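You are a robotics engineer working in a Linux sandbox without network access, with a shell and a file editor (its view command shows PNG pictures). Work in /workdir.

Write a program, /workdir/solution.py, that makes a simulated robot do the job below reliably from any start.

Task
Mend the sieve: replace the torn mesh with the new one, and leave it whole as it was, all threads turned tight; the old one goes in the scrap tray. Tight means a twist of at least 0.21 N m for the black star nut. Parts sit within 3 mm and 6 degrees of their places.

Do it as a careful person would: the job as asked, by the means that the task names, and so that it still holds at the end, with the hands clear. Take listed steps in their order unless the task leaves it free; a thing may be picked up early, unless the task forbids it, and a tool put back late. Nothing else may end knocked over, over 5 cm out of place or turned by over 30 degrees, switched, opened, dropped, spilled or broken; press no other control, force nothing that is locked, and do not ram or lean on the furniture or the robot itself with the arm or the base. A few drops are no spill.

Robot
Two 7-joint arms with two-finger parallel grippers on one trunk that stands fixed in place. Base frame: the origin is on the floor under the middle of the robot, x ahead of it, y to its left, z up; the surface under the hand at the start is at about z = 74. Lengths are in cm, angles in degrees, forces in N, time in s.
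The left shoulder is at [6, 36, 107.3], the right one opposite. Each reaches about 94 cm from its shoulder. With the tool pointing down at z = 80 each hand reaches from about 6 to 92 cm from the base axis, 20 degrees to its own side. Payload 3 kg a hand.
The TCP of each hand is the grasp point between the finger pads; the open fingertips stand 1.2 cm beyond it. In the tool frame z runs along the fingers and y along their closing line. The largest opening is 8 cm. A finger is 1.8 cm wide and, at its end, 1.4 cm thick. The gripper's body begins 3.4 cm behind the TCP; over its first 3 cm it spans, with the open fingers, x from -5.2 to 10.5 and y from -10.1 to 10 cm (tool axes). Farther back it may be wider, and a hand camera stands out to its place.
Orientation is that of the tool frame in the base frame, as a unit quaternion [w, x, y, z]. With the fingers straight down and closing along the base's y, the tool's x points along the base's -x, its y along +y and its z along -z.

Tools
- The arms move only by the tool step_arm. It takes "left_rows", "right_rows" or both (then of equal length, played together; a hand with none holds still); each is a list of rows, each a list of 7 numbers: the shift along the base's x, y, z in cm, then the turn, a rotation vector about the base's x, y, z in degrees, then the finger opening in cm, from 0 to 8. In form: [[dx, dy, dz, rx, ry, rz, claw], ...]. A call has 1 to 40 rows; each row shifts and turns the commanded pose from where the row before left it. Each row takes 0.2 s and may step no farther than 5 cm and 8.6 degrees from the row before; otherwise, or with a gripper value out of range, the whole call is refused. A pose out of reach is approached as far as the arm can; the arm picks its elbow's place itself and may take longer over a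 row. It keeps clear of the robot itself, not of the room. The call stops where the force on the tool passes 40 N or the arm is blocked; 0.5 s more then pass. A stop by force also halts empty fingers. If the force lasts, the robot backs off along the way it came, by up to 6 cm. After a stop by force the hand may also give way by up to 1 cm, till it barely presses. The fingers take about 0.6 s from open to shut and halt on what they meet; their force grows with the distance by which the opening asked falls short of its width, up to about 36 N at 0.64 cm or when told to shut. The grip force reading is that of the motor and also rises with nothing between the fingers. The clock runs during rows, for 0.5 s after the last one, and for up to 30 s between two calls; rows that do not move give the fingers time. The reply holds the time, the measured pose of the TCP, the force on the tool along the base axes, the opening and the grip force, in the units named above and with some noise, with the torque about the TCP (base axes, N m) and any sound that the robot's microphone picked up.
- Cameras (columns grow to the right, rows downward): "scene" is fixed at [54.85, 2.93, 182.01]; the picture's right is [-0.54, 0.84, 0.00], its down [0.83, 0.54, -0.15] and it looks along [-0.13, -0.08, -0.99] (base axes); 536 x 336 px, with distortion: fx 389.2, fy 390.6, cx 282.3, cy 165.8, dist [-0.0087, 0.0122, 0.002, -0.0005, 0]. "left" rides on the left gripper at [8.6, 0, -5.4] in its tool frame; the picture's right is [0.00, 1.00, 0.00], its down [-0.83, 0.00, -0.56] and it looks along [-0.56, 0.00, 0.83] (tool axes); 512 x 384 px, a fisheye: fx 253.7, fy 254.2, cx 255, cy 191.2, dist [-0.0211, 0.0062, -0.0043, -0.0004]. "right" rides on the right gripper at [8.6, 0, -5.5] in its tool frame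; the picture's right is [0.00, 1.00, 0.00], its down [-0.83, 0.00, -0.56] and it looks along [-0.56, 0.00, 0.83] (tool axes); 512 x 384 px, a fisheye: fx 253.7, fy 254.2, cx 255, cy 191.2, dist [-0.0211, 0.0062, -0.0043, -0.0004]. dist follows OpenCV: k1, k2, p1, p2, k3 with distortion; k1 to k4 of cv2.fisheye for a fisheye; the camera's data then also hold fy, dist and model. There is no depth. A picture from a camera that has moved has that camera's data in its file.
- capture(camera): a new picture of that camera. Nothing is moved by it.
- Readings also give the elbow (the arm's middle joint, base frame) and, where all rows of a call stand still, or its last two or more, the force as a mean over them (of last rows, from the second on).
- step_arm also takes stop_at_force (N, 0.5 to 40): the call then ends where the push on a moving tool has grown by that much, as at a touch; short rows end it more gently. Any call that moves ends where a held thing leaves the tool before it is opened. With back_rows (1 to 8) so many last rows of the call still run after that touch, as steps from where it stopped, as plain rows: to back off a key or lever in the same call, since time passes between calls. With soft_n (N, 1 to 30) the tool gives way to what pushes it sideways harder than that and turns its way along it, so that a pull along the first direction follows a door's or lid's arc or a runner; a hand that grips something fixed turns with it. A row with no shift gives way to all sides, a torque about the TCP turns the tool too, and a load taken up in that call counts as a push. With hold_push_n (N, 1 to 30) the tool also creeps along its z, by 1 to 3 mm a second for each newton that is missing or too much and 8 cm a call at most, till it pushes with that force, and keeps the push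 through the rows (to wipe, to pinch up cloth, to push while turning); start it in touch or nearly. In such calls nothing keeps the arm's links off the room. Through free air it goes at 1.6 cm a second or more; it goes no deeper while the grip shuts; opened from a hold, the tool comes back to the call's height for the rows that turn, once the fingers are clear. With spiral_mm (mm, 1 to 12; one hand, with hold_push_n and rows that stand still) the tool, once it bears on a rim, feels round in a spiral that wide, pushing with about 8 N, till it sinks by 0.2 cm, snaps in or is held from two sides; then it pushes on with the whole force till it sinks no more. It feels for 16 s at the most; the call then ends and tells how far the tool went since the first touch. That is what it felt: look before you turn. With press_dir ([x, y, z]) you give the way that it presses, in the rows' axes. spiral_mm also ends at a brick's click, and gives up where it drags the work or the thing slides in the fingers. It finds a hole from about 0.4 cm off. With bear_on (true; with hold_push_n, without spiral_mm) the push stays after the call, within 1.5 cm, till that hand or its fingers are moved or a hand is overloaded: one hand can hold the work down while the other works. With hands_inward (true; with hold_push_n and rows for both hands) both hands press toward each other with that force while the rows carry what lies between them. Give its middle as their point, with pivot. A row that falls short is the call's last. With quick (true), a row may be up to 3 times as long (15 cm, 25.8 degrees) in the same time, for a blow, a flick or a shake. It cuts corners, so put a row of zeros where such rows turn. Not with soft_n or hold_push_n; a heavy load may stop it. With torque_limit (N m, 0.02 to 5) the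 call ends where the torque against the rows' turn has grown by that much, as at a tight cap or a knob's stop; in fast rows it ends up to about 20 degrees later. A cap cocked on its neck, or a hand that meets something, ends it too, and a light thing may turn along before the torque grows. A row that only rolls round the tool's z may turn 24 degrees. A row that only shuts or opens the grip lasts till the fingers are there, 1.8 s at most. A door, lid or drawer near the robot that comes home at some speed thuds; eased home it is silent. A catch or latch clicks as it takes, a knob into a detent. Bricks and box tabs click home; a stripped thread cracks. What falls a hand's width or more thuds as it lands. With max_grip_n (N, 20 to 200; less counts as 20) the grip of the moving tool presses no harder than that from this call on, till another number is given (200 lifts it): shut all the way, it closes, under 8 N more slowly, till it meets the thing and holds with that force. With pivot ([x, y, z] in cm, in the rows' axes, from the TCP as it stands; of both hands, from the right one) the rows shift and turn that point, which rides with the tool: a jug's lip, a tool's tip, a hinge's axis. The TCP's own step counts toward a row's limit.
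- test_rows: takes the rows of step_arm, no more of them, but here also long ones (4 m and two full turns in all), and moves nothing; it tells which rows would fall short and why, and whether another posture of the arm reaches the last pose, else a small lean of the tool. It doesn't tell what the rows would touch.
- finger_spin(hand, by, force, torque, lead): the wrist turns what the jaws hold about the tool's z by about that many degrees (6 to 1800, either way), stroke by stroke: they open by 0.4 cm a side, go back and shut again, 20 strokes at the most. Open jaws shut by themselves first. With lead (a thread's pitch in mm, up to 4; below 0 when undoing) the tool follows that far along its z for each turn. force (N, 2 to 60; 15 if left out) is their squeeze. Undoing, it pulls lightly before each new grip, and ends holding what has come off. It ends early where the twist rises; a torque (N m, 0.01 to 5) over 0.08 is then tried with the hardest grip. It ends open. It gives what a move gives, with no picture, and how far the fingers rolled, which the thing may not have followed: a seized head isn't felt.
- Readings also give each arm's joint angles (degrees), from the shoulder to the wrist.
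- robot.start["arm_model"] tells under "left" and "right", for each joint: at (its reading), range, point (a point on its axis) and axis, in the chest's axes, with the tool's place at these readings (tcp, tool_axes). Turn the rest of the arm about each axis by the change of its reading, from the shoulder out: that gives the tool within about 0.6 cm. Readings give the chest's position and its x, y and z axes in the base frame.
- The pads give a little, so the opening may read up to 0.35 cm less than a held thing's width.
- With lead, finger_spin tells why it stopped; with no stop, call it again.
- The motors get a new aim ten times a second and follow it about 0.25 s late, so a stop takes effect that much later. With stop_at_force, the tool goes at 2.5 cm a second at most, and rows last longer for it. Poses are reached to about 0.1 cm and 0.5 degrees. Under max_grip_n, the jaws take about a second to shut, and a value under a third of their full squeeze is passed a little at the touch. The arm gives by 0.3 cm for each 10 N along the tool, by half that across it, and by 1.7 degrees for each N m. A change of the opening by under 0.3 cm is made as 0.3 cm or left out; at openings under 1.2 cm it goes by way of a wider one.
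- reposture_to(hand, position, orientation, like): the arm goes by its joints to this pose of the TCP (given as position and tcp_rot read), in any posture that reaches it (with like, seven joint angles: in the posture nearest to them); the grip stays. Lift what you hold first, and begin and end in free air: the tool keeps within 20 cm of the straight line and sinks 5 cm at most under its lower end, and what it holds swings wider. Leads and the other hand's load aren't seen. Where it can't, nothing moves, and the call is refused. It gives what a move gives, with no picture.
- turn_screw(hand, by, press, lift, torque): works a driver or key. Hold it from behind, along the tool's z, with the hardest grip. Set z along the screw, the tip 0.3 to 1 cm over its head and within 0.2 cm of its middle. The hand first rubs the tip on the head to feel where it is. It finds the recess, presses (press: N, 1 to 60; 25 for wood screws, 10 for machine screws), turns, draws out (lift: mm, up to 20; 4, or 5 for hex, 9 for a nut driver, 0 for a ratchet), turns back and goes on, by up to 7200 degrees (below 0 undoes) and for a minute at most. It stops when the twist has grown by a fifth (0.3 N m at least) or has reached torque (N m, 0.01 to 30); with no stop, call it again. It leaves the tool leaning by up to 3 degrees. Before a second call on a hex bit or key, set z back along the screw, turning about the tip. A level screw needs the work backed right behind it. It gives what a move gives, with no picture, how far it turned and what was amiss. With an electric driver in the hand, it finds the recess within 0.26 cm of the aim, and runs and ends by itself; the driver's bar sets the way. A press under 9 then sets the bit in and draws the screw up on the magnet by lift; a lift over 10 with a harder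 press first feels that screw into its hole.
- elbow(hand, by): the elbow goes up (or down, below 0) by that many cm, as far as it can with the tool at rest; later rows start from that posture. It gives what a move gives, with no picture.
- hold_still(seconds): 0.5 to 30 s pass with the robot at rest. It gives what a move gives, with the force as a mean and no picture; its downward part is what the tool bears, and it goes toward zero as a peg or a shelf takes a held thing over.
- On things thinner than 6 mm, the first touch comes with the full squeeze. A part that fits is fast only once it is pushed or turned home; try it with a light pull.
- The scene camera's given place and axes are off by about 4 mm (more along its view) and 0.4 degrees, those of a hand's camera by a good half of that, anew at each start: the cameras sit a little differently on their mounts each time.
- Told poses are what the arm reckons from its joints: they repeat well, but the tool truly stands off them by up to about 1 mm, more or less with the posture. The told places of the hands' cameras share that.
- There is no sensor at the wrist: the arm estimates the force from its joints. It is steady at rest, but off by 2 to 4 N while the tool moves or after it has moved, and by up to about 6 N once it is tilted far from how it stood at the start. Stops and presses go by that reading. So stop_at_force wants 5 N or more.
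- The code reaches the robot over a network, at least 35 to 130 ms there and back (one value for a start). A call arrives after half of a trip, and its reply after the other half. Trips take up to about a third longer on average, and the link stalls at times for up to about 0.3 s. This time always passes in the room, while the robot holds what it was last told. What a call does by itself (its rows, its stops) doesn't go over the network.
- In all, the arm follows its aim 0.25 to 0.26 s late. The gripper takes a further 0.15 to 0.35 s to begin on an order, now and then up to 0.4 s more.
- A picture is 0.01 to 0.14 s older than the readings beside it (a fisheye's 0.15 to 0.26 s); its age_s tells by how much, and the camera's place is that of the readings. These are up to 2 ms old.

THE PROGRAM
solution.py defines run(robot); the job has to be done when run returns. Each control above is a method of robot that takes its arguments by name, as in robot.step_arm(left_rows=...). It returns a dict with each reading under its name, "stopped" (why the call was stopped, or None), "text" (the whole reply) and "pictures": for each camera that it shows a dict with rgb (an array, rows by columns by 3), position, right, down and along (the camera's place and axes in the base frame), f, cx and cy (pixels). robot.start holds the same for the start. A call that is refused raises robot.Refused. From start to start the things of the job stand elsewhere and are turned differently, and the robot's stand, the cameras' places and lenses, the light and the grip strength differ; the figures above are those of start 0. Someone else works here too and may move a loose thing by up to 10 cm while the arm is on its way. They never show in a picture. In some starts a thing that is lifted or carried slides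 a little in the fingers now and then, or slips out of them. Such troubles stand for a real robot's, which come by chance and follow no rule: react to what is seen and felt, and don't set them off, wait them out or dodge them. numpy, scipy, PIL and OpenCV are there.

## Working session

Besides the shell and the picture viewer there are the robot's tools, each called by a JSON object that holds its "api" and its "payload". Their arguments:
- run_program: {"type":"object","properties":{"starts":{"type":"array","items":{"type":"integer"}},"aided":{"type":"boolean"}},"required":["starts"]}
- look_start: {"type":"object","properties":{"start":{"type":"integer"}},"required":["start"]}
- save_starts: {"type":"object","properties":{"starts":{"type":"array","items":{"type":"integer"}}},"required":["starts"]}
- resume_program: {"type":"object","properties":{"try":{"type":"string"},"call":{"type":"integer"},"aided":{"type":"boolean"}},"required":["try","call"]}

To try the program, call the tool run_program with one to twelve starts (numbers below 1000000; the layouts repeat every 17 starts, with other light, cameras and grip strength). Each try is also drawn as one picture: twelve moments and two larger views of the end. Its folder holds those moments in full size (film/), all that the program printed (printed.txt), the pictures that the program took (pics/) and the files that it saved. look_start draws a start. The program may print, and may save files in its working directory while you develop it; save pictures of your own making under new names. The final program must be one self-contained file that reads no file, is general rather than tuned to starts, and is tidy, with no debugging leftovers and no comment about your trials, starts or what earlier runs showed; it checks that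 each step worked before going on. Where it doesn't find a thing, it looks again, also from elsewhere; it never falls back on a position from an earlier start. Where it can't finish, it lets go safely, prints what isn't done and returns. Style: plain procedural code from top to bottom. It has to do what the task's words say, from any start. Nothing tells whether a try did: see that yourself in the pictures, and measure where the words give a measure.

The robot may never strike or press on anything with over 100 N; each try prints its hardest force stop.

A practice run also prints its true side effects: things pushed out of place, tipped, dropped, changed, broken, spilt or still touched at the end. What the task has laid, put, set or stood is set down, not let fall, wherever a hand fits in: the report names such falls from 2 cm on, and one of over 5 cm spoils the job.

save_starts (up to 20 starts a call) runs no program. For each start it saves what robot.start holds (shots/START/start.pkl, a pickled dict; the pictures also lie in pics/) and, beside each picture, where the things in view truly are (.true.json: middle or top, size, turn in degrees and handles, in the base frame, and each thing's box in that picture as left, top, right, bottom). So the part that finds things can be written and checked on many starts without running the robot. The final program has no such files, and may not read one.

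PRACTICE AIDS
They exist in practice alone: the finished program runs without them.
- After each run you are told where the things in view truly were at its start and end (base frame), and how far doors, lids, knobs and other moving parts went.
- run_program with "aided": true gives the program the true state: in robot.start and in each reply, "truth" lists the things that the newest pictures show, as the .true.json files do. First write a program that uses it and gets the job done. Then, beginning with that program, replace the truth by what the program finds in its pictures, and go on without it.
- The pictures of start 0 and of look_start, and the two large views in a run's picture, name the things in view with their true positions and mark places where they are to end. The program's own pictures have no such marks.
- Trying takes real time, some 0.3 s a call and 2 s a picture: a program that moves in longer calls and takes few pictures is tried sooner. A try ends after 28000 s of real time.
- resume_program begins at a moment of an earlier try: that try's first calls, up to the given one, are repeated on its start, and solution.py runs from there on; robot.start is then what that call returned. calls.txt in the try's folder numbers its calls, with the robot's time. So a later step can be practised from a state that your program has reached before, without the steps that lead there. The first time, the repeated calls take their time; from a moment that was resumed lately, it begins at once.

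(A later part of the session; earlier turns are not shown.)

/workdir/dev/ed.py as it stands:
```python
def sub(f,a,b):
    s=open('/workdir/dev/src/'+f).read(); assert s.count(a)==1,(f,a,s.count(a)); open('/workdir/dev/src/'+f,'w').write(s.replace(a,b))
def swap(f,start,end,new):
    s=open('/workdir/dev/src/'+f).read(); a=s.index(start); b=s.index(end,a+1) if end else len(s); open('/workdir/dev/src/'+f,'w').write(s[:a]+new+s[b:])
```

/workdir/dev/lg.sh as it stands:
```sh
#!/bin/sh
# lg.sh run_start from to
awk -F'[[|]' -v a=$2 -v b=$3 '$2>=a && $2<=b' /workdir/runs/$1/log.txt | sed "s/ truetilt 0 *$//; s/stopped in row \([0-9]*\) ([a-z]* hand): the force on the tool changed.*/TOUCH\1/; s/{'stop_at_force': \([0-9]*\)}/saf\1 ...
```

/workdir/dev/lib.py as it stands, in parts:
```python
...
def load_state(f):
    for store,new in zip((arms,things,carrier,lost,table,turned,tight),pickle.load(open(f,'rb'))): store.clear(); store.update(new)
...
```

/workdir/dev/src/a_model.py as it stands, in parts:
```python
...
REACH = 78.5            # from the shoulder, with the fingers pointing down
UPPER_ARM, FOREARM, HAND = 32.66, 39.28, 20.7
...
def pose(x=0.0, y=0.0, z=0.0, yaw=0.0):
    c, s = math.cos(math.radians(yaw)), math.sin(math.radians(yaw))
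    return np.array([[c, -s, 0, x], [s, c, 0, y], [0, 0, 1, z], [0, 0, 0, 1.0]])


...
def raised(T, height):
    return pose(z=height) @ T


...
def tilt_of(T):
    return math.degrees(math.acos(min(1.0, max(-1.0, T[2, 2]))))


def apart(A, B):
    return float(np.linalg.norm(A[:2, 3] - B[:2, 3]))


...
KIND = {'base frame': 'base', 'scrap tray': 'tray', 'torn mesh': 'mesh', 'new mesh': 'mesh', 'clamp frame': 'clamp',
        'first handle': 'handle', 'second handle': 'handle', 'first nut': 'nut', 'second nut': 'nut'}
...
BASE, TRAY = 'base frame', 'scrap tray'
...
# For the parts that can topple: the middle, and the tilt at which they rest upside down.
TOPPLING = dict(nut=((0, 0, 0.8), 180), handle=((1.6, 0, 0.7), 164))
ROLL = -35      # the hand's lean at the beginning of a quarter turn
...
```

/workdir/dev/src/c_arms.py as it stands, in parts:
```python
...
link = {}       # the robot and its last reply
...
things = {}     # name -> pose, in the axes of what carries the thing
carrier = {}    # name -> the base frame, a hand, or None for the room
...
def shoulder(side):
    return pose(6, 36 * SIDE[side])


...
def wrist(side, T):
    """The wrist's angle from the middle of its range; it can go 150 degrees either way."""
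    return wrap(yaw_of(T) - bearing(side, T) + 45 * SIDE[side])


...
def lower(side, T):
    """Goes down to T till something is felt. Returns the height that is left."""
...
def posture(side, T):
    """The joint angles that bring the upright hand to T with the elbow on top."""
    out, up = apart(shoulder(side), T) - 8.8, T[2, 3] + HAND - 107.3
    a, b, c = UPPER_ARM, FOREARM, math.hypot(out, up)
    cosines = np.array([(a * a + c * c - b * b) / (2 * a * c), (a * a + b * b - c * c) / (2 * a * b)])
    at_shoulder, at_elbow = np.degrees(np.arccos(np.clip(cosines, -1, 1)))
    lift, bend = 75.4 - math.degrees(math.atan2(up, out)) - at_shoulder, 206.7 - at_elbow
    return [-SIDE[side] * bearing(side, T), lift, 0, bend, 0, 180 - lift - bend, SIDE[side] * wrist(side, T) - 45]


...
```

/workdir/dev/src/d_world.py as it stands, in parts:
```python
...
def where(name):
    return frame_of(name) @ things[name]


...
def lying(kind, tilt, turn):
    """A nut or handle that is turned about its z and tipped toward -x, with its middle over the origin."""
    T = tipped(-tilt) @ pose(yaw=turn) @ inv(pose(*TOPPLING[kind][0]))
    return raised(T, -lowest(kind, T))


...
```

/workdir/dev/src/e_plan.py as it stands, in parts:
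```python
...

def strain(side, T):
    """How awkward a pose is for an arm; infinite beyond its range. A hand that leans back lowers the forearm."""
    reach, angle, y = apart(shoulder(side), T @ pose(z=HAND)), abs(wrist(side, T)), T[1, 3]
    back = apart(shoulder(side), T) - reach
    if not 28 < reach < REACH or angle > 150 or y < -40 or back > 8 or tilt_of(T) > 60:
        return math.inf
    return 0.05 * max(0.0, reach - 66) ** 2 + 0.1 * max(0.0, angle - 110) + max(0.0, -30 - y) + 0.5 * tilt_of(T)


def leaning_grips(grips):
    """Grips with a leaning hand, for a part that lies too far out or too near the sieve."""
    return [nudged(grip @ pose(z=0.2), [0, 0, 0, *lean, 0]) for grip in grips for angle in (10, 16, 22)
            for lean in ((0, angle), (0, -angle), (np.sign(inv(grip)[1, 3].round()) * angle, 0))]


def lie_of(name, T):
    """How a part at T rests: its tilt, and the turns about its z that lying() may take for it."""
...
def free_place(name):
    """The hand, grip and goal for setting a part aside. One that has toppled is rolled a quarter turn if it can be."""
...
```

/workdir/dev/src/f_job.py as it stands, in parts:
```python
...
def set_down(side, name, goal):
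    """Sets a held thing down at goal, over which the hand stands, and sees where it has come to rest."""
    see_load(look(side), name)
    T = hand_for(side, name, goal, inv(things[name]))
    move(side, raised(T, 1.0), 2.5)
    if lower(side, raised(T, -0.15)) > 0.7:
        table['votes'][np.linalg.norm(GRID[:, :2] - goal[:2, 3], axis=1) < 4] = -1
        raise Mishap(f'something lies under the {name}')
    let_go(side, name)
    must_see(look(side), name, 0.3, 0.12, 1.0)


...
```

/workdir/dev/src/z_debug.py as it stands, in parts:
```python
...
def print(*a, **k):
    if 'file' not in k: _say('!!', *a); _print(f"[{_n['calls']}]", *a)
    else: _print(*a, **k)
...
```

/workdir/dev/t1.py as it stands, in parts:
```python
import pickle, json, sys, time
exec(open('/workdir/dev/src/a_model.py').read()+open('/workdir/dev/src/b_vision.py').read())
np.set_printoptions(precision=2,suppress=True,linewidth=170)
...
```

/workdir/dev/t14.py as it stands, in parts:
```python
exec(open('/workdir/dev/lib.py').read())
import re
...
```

```bash
cd /workdir && dev/lg.sh 024_start2 0 165 185 | grep -v 'step [lr] n[0-9]* .* j3 [-0-9.]* $' | grep -v '^\[\(6[4-9]\|7.\|9[0-7]\)|' | cut -c1-200; grep -A12 Traceback runs/024_start2/log.txt | grep -v '^\[' | grep 'Error\|Mishap\|GiveUp'
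```

```text
[2|490s] repo r n0 [30.95 -31.99 119.96] aim (46.40 23.58 93.00 y132.6 t54.9) F[0.2 -0.4 -0.1] w5.64 j3 0.1 
[4|494s] repo l n0 [45.34 -8.52 92.99] aim (31.05 31.98 120.00 y0.3 t0.4) F[-0.5 2.4 0.4] w3.6 j3 1.8 
[7|497s] search left first nut [0.28 0.21 0.18 0.17 0.19 0.34 0.0 0.18 0.0 0.09] 0.34 (45.73 -8.50 74.74 y-118.3 t0.9)
[7|497s] see first nut [0.53] (46.19 -8.32 75.56 y-172.2 t90.5) err [ 0.06 -0.06 0.15] y13.8 truetilt 90 
[9|499s] search left first nut [0.27 0.19 0.18 0.22 0.27 0.19 0.0 0.22 0.0 0.0] 0.21 (45.74 -8.18 75.24 y-160.4 t1.0)
[9|499s] see first nut [0.58] (46.20 -8.30 75.56 y-176.4 t90.5) err [ 0.08 -0.04 0.15] y9.6 truetilt 90 
[10|501s] step l n5 [45.41 -8.64 76.39] aim (45.52 -8.63 76.38 y-155.1 t0.3) F[-0.7 1.2 0.4] w4.0 j3 0.8 saf7 
[15|510s] load first nut [0.48 0.53] (-0.94 0.07 -0.82 y-24.1 t88.7) err [-0.13 0.13 0.23] y5.3 truetilt 90
[17|512s] step l n3 [46.07 -6.12 76.39] aim (46.12 -6.12 76.05 y-21.8 t1.3) F[-0.3 1.2 -1.0] w2.7 j3 -16.0 saf7 TOUCH3
[18|513s] step l n1 [46.1 -6.15 76.39] aim (46.12 -6.12 76.05 y-21.8 t1.3) F[-1.0 1.3 0.7] w2.7 j3 -16.0 saf7 TOUCH1
[21|516s] search left first nut [0.48 0.32 0.22 0.14 0.37 0.29 0.23 0.17 0.17 0.39] 0.48 (46.57 -12.31 75.84 y-29.3 t3.4)
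[21|516s] see first nut [0.62] (45.25 -5.82 75.57 y-47.1 t90.2) err [-0.11 0.08 0.17] y3.9 truetilt 90 
[21|516s] Traceback (most recent call last):
[25|522s] see second nut [0.75] (48.00 -14.00 74.02 y-150.6 t0.3) err [ 0.01 -0.1 0.02] y0.4
[27|524s] see second nut [0.79] (48.02 -14.05 74.03 y-150.1 t0.3) err [ 0.02 -0.15 0.03] y0.9
[28|526s] step l n5 [47.96 -14.06 75.57] aim (48.03 -14.07 75.56 y-120.8 t0.3) F[-1.3 0.2 -0.6] w4.0 j3 -2.3 saf7 
[33|534s] load second nut [0.67 0.68] (-0.06 0.08 -1.55 y-29.6 t0.4) err [0.04 0.02 0.05] y0.4
[35|537s] step l n3 [46.0 -14.18 75.54] aim (46.09 -14.06 75.40 y14.3 t0.4) F[-1.3 0.3 2.3] w2.82 j3 -21.5 saf7 
[38|539s] see second nut [0.86] (45.94 -14.12 73.99 y-15.3 t0.2) err [ 0.04 0.08 -0.01] y-0.3
[38|539s] TOPPLE second nut 0 0 (45.44 -13.99 75.53 y-15.3 t35.1) (43.29 1.19 75.91 y164.7 t55.0)
[40|544s] repo l n0 [30.96 32.01 119.98] aim (46.09 -14.08 93.00 y14.3 t0.4) F[-1.7 0.6 0.4] w3.5 j3 0.2 
[42|548s] repo r n0 [45.49 -14.01 93.0] aim (31.07 -32.04 120.04 y-0.3 t0.2) F[1.1 -0.7 -0.1] w5.64 j3 72.6 
[45|551s] see second nut [0.87] (45.80 -14.10 73.97 y-15.5 t0.2) err [-0.1 0.1 -0.03] y-0.5
[47|552s] see second nut [0.76] (45.78 -14.10 74.05 y-15.6 t0.1) err [-0.12 0.1 0.05] y-0.6
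[48|554s] step r n5 [45.37 -14.0 75.66] aim (45.41 -14.01 75.59 y-15.2 t35.2) F[0.9 0.7 1.6] w4.03 j3 125.2 saf7 
[52|565s] repo r n0 [43.34 1.16 91.08] aim (45.41 -14.01 91.11 y-15.2 t35.2) F[0.9 0.5 0.1] w2.91 j3 -58.9 
[55|567s] load second nut [0.66 0.7] (-0.80 0.07 -1.32 y1.1 t32.3) err [-0.29 -0.09 0.35] y25.7 truetilt 90
[57|570s] step r n3 [43.25 1.29 76.04] aim (43.30 1.27 75.28 y164.7 t57.7) F[0.2 1.1 0.8] w2.91 j3 -47.1 saf7 TOUCH3
[58|571s] step r n2 [43.27 1.33 76.05] aim (43.30 1.27 75.28 y164.7 t57.7) F[0.4 1.7 1.4] w2.91 j3 -47.0 saf7 TOUCH2
[58|571s] !! something lies under the second nut
[60|578s] step r n27 [36.92 -16.01 106.16] aim (31.00 -32.00 120.00 y0.0 t0.0) F[1.3 1.0 -0.4] w2.91 j3 -53.4 stopped in row 16 (right hand): the arm was blocked (forearm on something o
[60|578s] Traceback (most recent call last):
[60|578s] STEP upright second handle
[61|579s] repo r n0 [36.73 -15.91 106.28] aim (36.92 -16.01 106.16 y78.9 t27.7) F[1.5 1.1 -0.2] w2.91 j3 -52.7 stopped (right hand): the arm was blocked (forearm on something outside); 
[62|580s] step r n13 [36.68 -15.9 106.29] aim (31.00 -32.00 120.00 y0.0 t0.0) F[1.8 0.7 -0.4] w2.91 j3 -52.6 stopped in row 2 (right hand): the arm was blocked (forearm on something out
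[62|580s] !! Trying again: stopped in row 2 (right hand): the arm was blocked (forearm on something outside); the commanded pose is now the measured one
[63|582s] repo r n0 [36.5 -15.99 106.39] aim (36.68 -15.90 106.29 y78.5 t27.7) F[1.7 1.6 -0.4] w2.91 j3 -51.6 stopped (right hand): the arm was blocked (forearm on something outside); t
[80|601s] step r n13 [34.71 -16.15 107.11] aim (31.00 -32.00 120.00 y0.0 t0.0) F[0.9 2.3 -0.7] w2.91 j3 -47.4 stopped in row 2 (right hand): the arm was blocked (forearm on something ou
[80|601s] !! Trying again: stopped in row 2 (right hand): the arm was blocked (forearm on something outside); the commanded pose is now the measured one
[80|601s] Traceback (most recent call last):
[80|601s] Traceback (most recent call last):
[80|601s] MID
[80|601s] STEP upright first nut
[82|608s] repo r n0 [46.55 -10.2 92.96] aim (46.51 -10.29 93.00 y72.8 t0.0) F[0.8 0.5 0.6] w2.91 j3 -20.3 
[85|609s] search right first nut [0.0 0.21 0.24 0.0 0.3 0.0 0.2 0.22 0.22 0.0] 0.29 (45.33 -6.98 74.62 y32.1 t1.8)
[85|609s] search right first nut [0.29 0.2 0.0 0.0 0.24 0.0 0.25 0.2 0.21 0.2 0.0 0.3 0.24 0.0 0.0 0.21 0.0 0.27 0.29 0.0 0.0 0.0 0.32 0.0] 0.29 (45.68 -7.35 75.18 y30.7 t16.7)
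[85|609s] toppled right first nut [0.63 0.51 0.44 0.44 0.44 0.41] 0.63 (44.99 -6.60 75.65 y154.2 t92.1)
[88|617s] search right first nut [0.39 0.0 0.29 0.0 0.33 0.0 0.16 0.0 0.18 0.0] 0.39 (46.34 -6.23 74.38 y-175.3 t1.6)
[88|617s] see first nut [0.57] (45.37 -5.99 75.74 y158.7 t92.1) err [ 0.01 -0.1 0.31] y29.7 truetilt 90 
[88|617s] Traceback (most recent call last):
[88|617s] STEP upright second nut
[89|622s] !! Trying again: the right hand fell short
[98|628s] !! Trying again: the right hand fell short
[98|628s] Traceback (most recent call last):
[98|628s] STEP upright first handle
[101|631s] search right first handle [0.33 0.35 0.36 0.35 0.34 0.36 0.32 0.35 0.33 0.38] 0.38 (45.92 14.95 77.78 y-7.0 t6.4)
[101|631s] search right first handle [0.35 0.41 0.36 0.36 0.34 0.37 0.42 0.37 0.31 0.31 0.32 0.39 0.34 0.28 0.37 0.44 0.38 0.31 0.4 0.36 0.3 0.21 0.36 0.38] 0.44 (45.39 15.26 77.09 y-10
[101|631s] toppled right first handle [] 0.0 False
[104|646s] search right first handle [0.43 0.48 0.45 0.31 0.54 0.58 0.41 0.59 0.34 0.49] 0.58 (43.41 14.99 74.22 y-4.2 t5.2)
[104|646s] search right first handle [0.42 0.39 0.42 0.36 0.4 0.25 0.38 0.44 0.52 0.29 0.4 0.51 0.23 0.37 0.51 0.46 0.43 0.31 0.48 0.43 0.55 0.32 0.32 0.38] 0.55 (43.66 15.07 74.99 y-3.
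[104|646s] Traceback (most recent call last):
[104|646s] STEP upright second handle
[107|660s] search right second handle [0.26 0.23 0.29 0.25 0.15 0.35 0.4 0.48 0.44 0.58] 0.35 (47.96 23.33 73.74 y-136.7 t4.7)
[107|660s] search right second handle [0.41 0.37 0.34 0.26 0.32 0.4 0.48 0.26 0.33 0.35 0.36 0.35 0.27 0.3 0.34 0.22 0.32 0.23 0.25 0.28 0.18 0.27 0.35 0.28] 0.48 (46.58 15.58 74.67 y-9
[107|660s] toppled right second handle [0.84 0.84 0.71 0.64 0.61 0.6] 0.84 (47.50 22.52 78.58 y132.8 t89.9)
[110|675s] see second handle [0.77] (47.43 22.59 78.69 y132.8 t90.2) err [-0.12 0.11 -0.12] y0.8 truetilt 90 
[111|679s] repo r n0 [30.98 -32.0 119.99] aim (46.15 20.41 88.00 y57.2 t0.0) F[-0.1 0.8 0.5] w2.91 j3 0.1 
[113|682s] repo l n0 [47.03 23.02 93.01] aim (31.03 31.96 119.97 y-0.1 t0.1) F[-1.2 1.0 -1.5] w3.5 j3 0.2 
[116|684s] see second handle [0.82] (47.59 22.43 78.74 y132.6 t89.8) err [ 0.03 -0.04 -0.05] y0.6 truetilt 90 
[118|686s] see second handle [0.85] (47.60 22.46 78.78 y132.6 t89.5) err [ 0.04 -0. -0.01] y0.6 truetilt 90 
[119|688s] step l n5 [47.11 22.99 78.08] aim (47.23 22.92 78.15 y-47.7 t0.3) F[-0.1 0.4 -2.5] w6.01 j3 -0.5 saf7 
[124|696s] load second handle [0.88 0.89] (0.73 0.08 0.73 y-179.9 t89.5) err [ 0.08 -0.03 0.03] y159.0 truetilt 90
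[126|698s] step l n3 [45.92 -14.98 78.12] aim (45.93 -15.04 77.91 y-47.2 t0.5) F[-1.2 2.0 0.8] w4.96 j3 9.4 saf7 TOUCH3
[129|701s] see second handle [0.91] (46.42 -15.55 78.75 y132.6 t90.2) err [-0.02 -0.02 -0.05] y0.6 truetilt 90 
[129|701s] !! Trying again: again
[133|704s] see second handle [0.9] (46.44 -15.53 78.78 y132.5 t90.0) err [-0. -0. -0.02] y0.5 truetilt 90 
[135|706s] see second handle [0.89] (46.47 -15.51 78.83 y132.5 t89.9) err [0.02 0.03 0.03] y0.5 truetilt 90 
[136|708s] step l n5 [46.12 -14.97 78.05] aim (46.02 -15.06 78.07 y-47.7 t0.2) F[-0.7 1.1 1.0] w5.95 j3 10.1 saf7 
[141|713s] load second handle [0.86 0.89] (0.68 0.08 0.77 y-179.9 t89.4) err [0.04 0.01 0.08] y-0.4 truetilt 90
[143|716s] step l n3 [46.07 -15.06 78.07] aim (45.96 -15.07 77.88 y-47.4 t0.6) F[-1.6 0.9 0.5] w4.96 j3 10.0 saf7 TOUCH3
[146|719s] see second handle [0.89] (46.54 -15.50 78.77 y132.4 t90.0) err [-0.01 0.04 -0.03] y-0.6 truetilt 90 
[146|719s] !! Trying again: again
[150|722s] see second handle [0.92] (46.56 -15.51 78.77 y132.5 t90.0) err [ 0.01 0.02 -0.03] y-0.5 truetilt 90 
[152|724s] see second handle [0.91] (46.58 -15.49 78.82 y132.5 t89.7) err [0.03 0.05 0.03] y-0.5 truetilt 90 
[153|726s] step l n5 [46.15 -14.93 78.09] aim (46.14 -14.94 78.14 y-47.8 t0.1) F[0.5 2.0 -0.7] w5.95 j3 10.4 saf7 
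[158|731s] load second handle [0.87 0.89] (0.72 0.08 0.71 y179.9 t89.4) err [ 0.08 -0.05 0.07] y22.5 truetilt 90
[160|734s] step l n3 [45.93 -15.04 78.11] aim (45.93 -15.04 77.93 y-47.5 t0.6) F[-0.6 1.7 -2.3] w4.96 j3 10.7 saf7 TOUCH3
[163|737s] see second handle [0.9] (46.44 -15.54 78.75 y132.5 t90.1) err [-0. -0. -0.05] y-0.5 truetilt 90 
[163|737s] !! Trying again: again
TypeError: cannot unpack non-iterable NoneType object
    raise GiveUp('a step failed again and again')
<run_path>.GiveUp: a step failed again and again
    park(name); raise Mishap('again')
    raise GiveUp('a step failed again and again')
<run_path>.GiveUp: a step failed again and again
    raise GiveUp('a step failed again and again')
<run_path>.GiveUp: a step failed again and again
```

View /workdir/runs/024_start2/film.png

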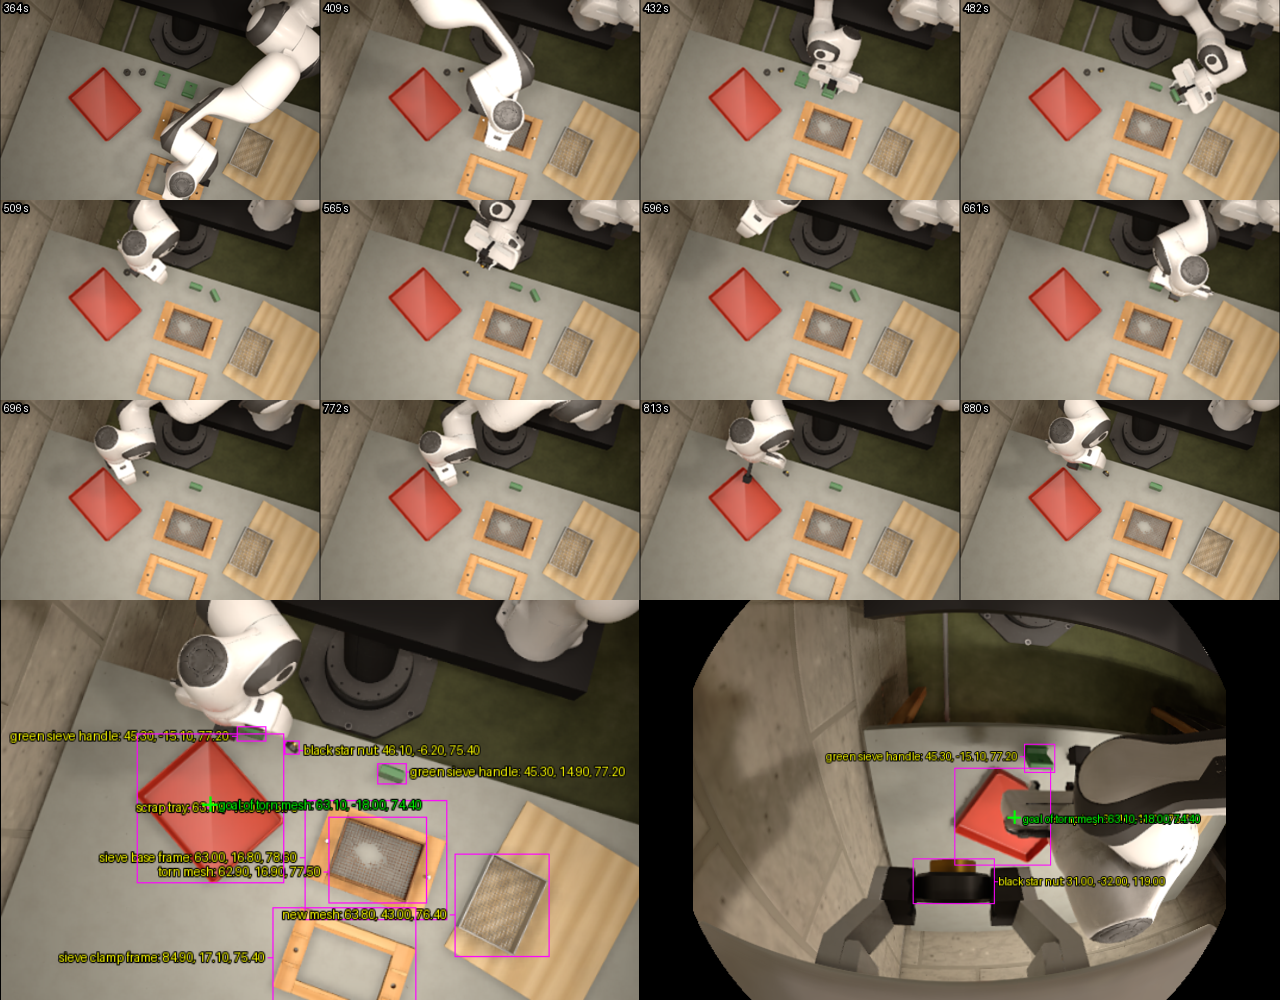

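```bash
cd /workdir && grep -A14 '^\[\(88\|104\)|.*Traceback' runs/024_start2/log.txt | grep -v '^\[' | tail -22 | cut -c1-150; cat > /tmp/e7.py <<'EOF'
exec(open('dev/ed.py').read())
sub('a_model.py',"nut=((0, 0, 0.8), 180), handle=((1.6, 0, 0.7), 164)","nut=((0, 0, 0.9), 180), handle=((1.6, 0, 0.9), 164)")
swap('e_plan.py','def strain','def leaning_grips','''def strain(side, T):
    """How awkward a pose is for an arm; infinite beyond its range.

    A hand that leans far needs a stretched arm, and it may not lean back, as that lowers the forearm.
    """
    joint = T @ pose(z=HAND)
    reach, angle, tilt, y = apart(shoulder(side), joint), abs(wrist(side, T)), tilt_of(T), min(T[1, 3], joint[1, 3])
    cramped = tilt > 25 and (reach < 50 or reach < apart(shoulder(side), T) - 4)
    if not 28 < reach < REACH or angle > 150 or y < -40 or tilt > 60 or cramped:
        return math.inf
    return 0.05 * max(0.0, reach - 66) ** 2 + 0.1 * max(0.0, angle - 110) + max(0.0, -30 - y) + 0.5 * tilt


''')
sub('f_job.py',"    if lower(side, raised(T, -0.15)) > 0.7:","    if lower(side, raised(T, -0.15)) > 0.7 + 0.01 * tilt_of(T):")
sub('c_arms.py','''    out, up = apart(shoulder(side), T) - 8.8, T[2, 3] + HAND - 107.3
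''','''    T = T @ pose(z=HAND)
    out, up = apart(shoulder(side), T) - 8.8, T[2, 3] - 107.3
''')
EOF
python /tmp/e7.py; cat > dev/t15.py <<'EOF'
exec(open('/workdir/dev/lib.py').read())
import collections
link['mishaps']=1; rng=np.random.default_rng(1)
for d in sorted(glob.glob('runs/020_start[12568]')+['runs/020_start11','runs/019_start3','runs/019_start9','runs/019_start16']):
    steps=[(int(l[1:l.index('|')]),l.split('STEP ')[1].strip()) for l in open(d+'/log.txt') if 'STEP' in l]
    res=collections.Counter(); t0=time.time()
    for step,name in (('unscrew second nut','first nut'),('take_off second handle','first handle'),('put_on first handle','first handle'),('put_on second nut','second nut')):
        n=[c for c,s in steps if s==step][0]
        for k in range(5):
            load_state(f'{d}/state{n:04d}.pkl'); kind=KIND[name]
            tilt=rng.choice([90,90,TOPPLING[kind][1]]); turn=0 if tilt>90 else rng.choice([0,90,180,270])
            at=where(name) if 'put_on' in step else where(BASE)@pose(*[(10,5.5,5.9),(3,1,2),(15,5,0),(8,-12,0)][k%4])
            things[name]=pose(*(at[:2,3]+rng.normal(size=2)*.5),at[2,3],rng.uniform(0,360))@lying(kind,tilt,turn); carrier[name]=None
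            seq=''
            try:
                while lie_of(name,where(name))[0] and len(seq)<10:
                    s,g,T=free_place(name); seq+=s[0].upper() if abs(tilt_of(T)-tilt_of(where(name)))>30 else s[0]; things[name]=T
            except GiveUp as e: seq+='!'+str(e)[:9]+str(k%4)
            res[kind[0]+':'+seq]+=1
    print(d[5:],dict(res),round(time.time()-t0))
EOF
python dev/t15.py
```

```text
  File "solution.py", line 1653, in upright
    park(name); raise Mishap('again')
    ~~~~^^^^^^
  File "solution.py", line 1227, in park
    side, grip, goal = free_place(name)
                       ~~~~~~~~~~^^^^^^
  File "solution.py", line 1091, in free_place
--
  File "solution.py", line 1664, in run
    attempt(upright, name)
    ~~~~~~~^^^^^^^^^^^^^^^
  File "solution.py", line 1609, in attempt
    return _attempt(step, *a)
  File "solution.py", line 1112, in attempt
    find(name)
    ~~~~^^^^^^
  File "solution.py", line 890, in find
    found.append(search_toppled(view, name, last, radius))
                 ~~~~~~~~~~~~~~^^^^^^^^^^^^^^^^^^^^^^^^^^
  File "solution.py", line 1603, in search_toppled
    keep = _scores[:]; _scores.clear(); T, s = _toppled(view, name, *a); _say('  toppled', view['side'], name, sorted(_scores)[::-1][:6], round(s, 2),
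                                               ~~~~~~~~^^^^^^^^^^^^^^^^
019_start16 {'n:R': 1, 'n:!the first1': 1, 'n:!the first2': 1, 'n:LL': 5, 'n:!the first0': 1, 'h:lL': 3, 'h:lLL': 4, 'h:L': 2, 'h:LL': 1, 'n:L': 1} 1
019_start3 {'n:lR': 3, 'n:lL': 1, 'n:llllllllll': 4, 'n:LL': 2, 'h:lrrrrrlrrr': 1, 'h:rrrrrrrrrr': 1, 'h:!there is 2': 1, 'h:!the first3': 1, 'h:rR': 1, 'h:lL': 2, 'h:lLL': 1, 'h:llllllllll': 2} 82
019_start9 {'n:lR': 4, 'n:!the first2': 1, 'n:lL': 4, 'h:lLL': 4, 'h:!the first1': 1, 'h:!the first2': 1, 'h:L': 3, 'h:lL': 1, 'n:lRR': 1} 3
020_start1 {'n:lL': 4, 'n:lLL': 4, 'n:!the first0': 1, 'h:lL': 4, 'h:!the first1': 1, 'h:!the first2': 1, 'h:!the first3': 1, 'h:lLL': 2, 'h:L': 1, 'n:LL': 1} 3
020_start11 {'n:lR': 3, 'n:!the first2': 1, 'n:LL': 1, 'h:lL': 4, 'h:!the first2': 1, 'h:L': 2, 'h:lLL': 3, 'n:lL': 5} 3
020_start2 {'n:lL': 9, 'n:llllllllll': 1, 'h:lR': 8, 'h:lRL': 1, 'h:llllllllll': 1} 21
020_start5 {'n:!the first0': 2, 'n:lLL': 2, 'n:lL': 4, 'n:LL': 2, 'h:lL': 2, 'h:lLL': 5, 'h:!the first2': 1, 'h:LL': 2} 3
020_start6 {'n:lRR': 2, 'n:rRR': 1, 'n:lR': 1, 'n:!the first3': 1, 'h:lL': 5, 'h:!the first2': 1, 'h:!the first3': 1, 'h:lLL': 1, 'h:LL': 2, 'n:llllllllll': 2, 'n:lL': 2, 'n:!the secon3': 1} 17
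020_start8 {'n:llllllllll': 3, 'n:!the first1': 1, 'n:lL': 2, 'n:!the first3': 1, 'n:lR': 1, 'h:lRR': 4, 'h:lR': 3, 'h:!the first2': 1, 'h:L': 1, 'h:RR': 1, 'n:R': 1, 'n:rL': 1} 29
```

```bash
cd /workdir; ls; ls dev dev/src; wc -l dev/src/*; cat mk.sh
```

```text
__pycache__
dev
mk.sh
mont.py
pics
runs
shots
solution.py
start0
view
dev:
D.json
base.py
cal1.py
cam.py
col1.py
dims.py
dims2.py
dims3.py
e1.py
e10.py
e11.py
e2.py
e3.py
e4.py
e5.py
e6.py
e7.py
e8.py
e9.py
ed.py
lg.sh
lib.py
show.py
src
src_017
src_020pre
state13.pkl
sum.py
t1.py
t10.py
t11.py
t12.py
t13.py
t14.py
t15.py
t2.py
t3.py
t4.py
t5.py
t6.py
t7.py
t8.py
t9.py
v0.py
x1.py
x2.py
x3.py
x4.py

dev/src:
a_model.py
b_vision.py
c_arms.py
d_world.py
e_plan.py
f_job.py
z_debug.py
  266 dev/src/a_model.py
  221 dev/src/b_vision.py
  197 dev/src/c_arms.py
  252 dev/src/d_world.py
  173 dev/src/e_plan.py
  449 dev/src/f_job.py
   65 dev/src/z_debug.py
 1623 total
#!/bin/sh
cd /workdir
if [ "$1" = final ]; then cat dev/src/[a-y]_*.py > solution.py; else cat dev/src/[a-z]_*.py $1 > solution.py; fi
python -m py_compile solution.py && wc -l solution.py
```

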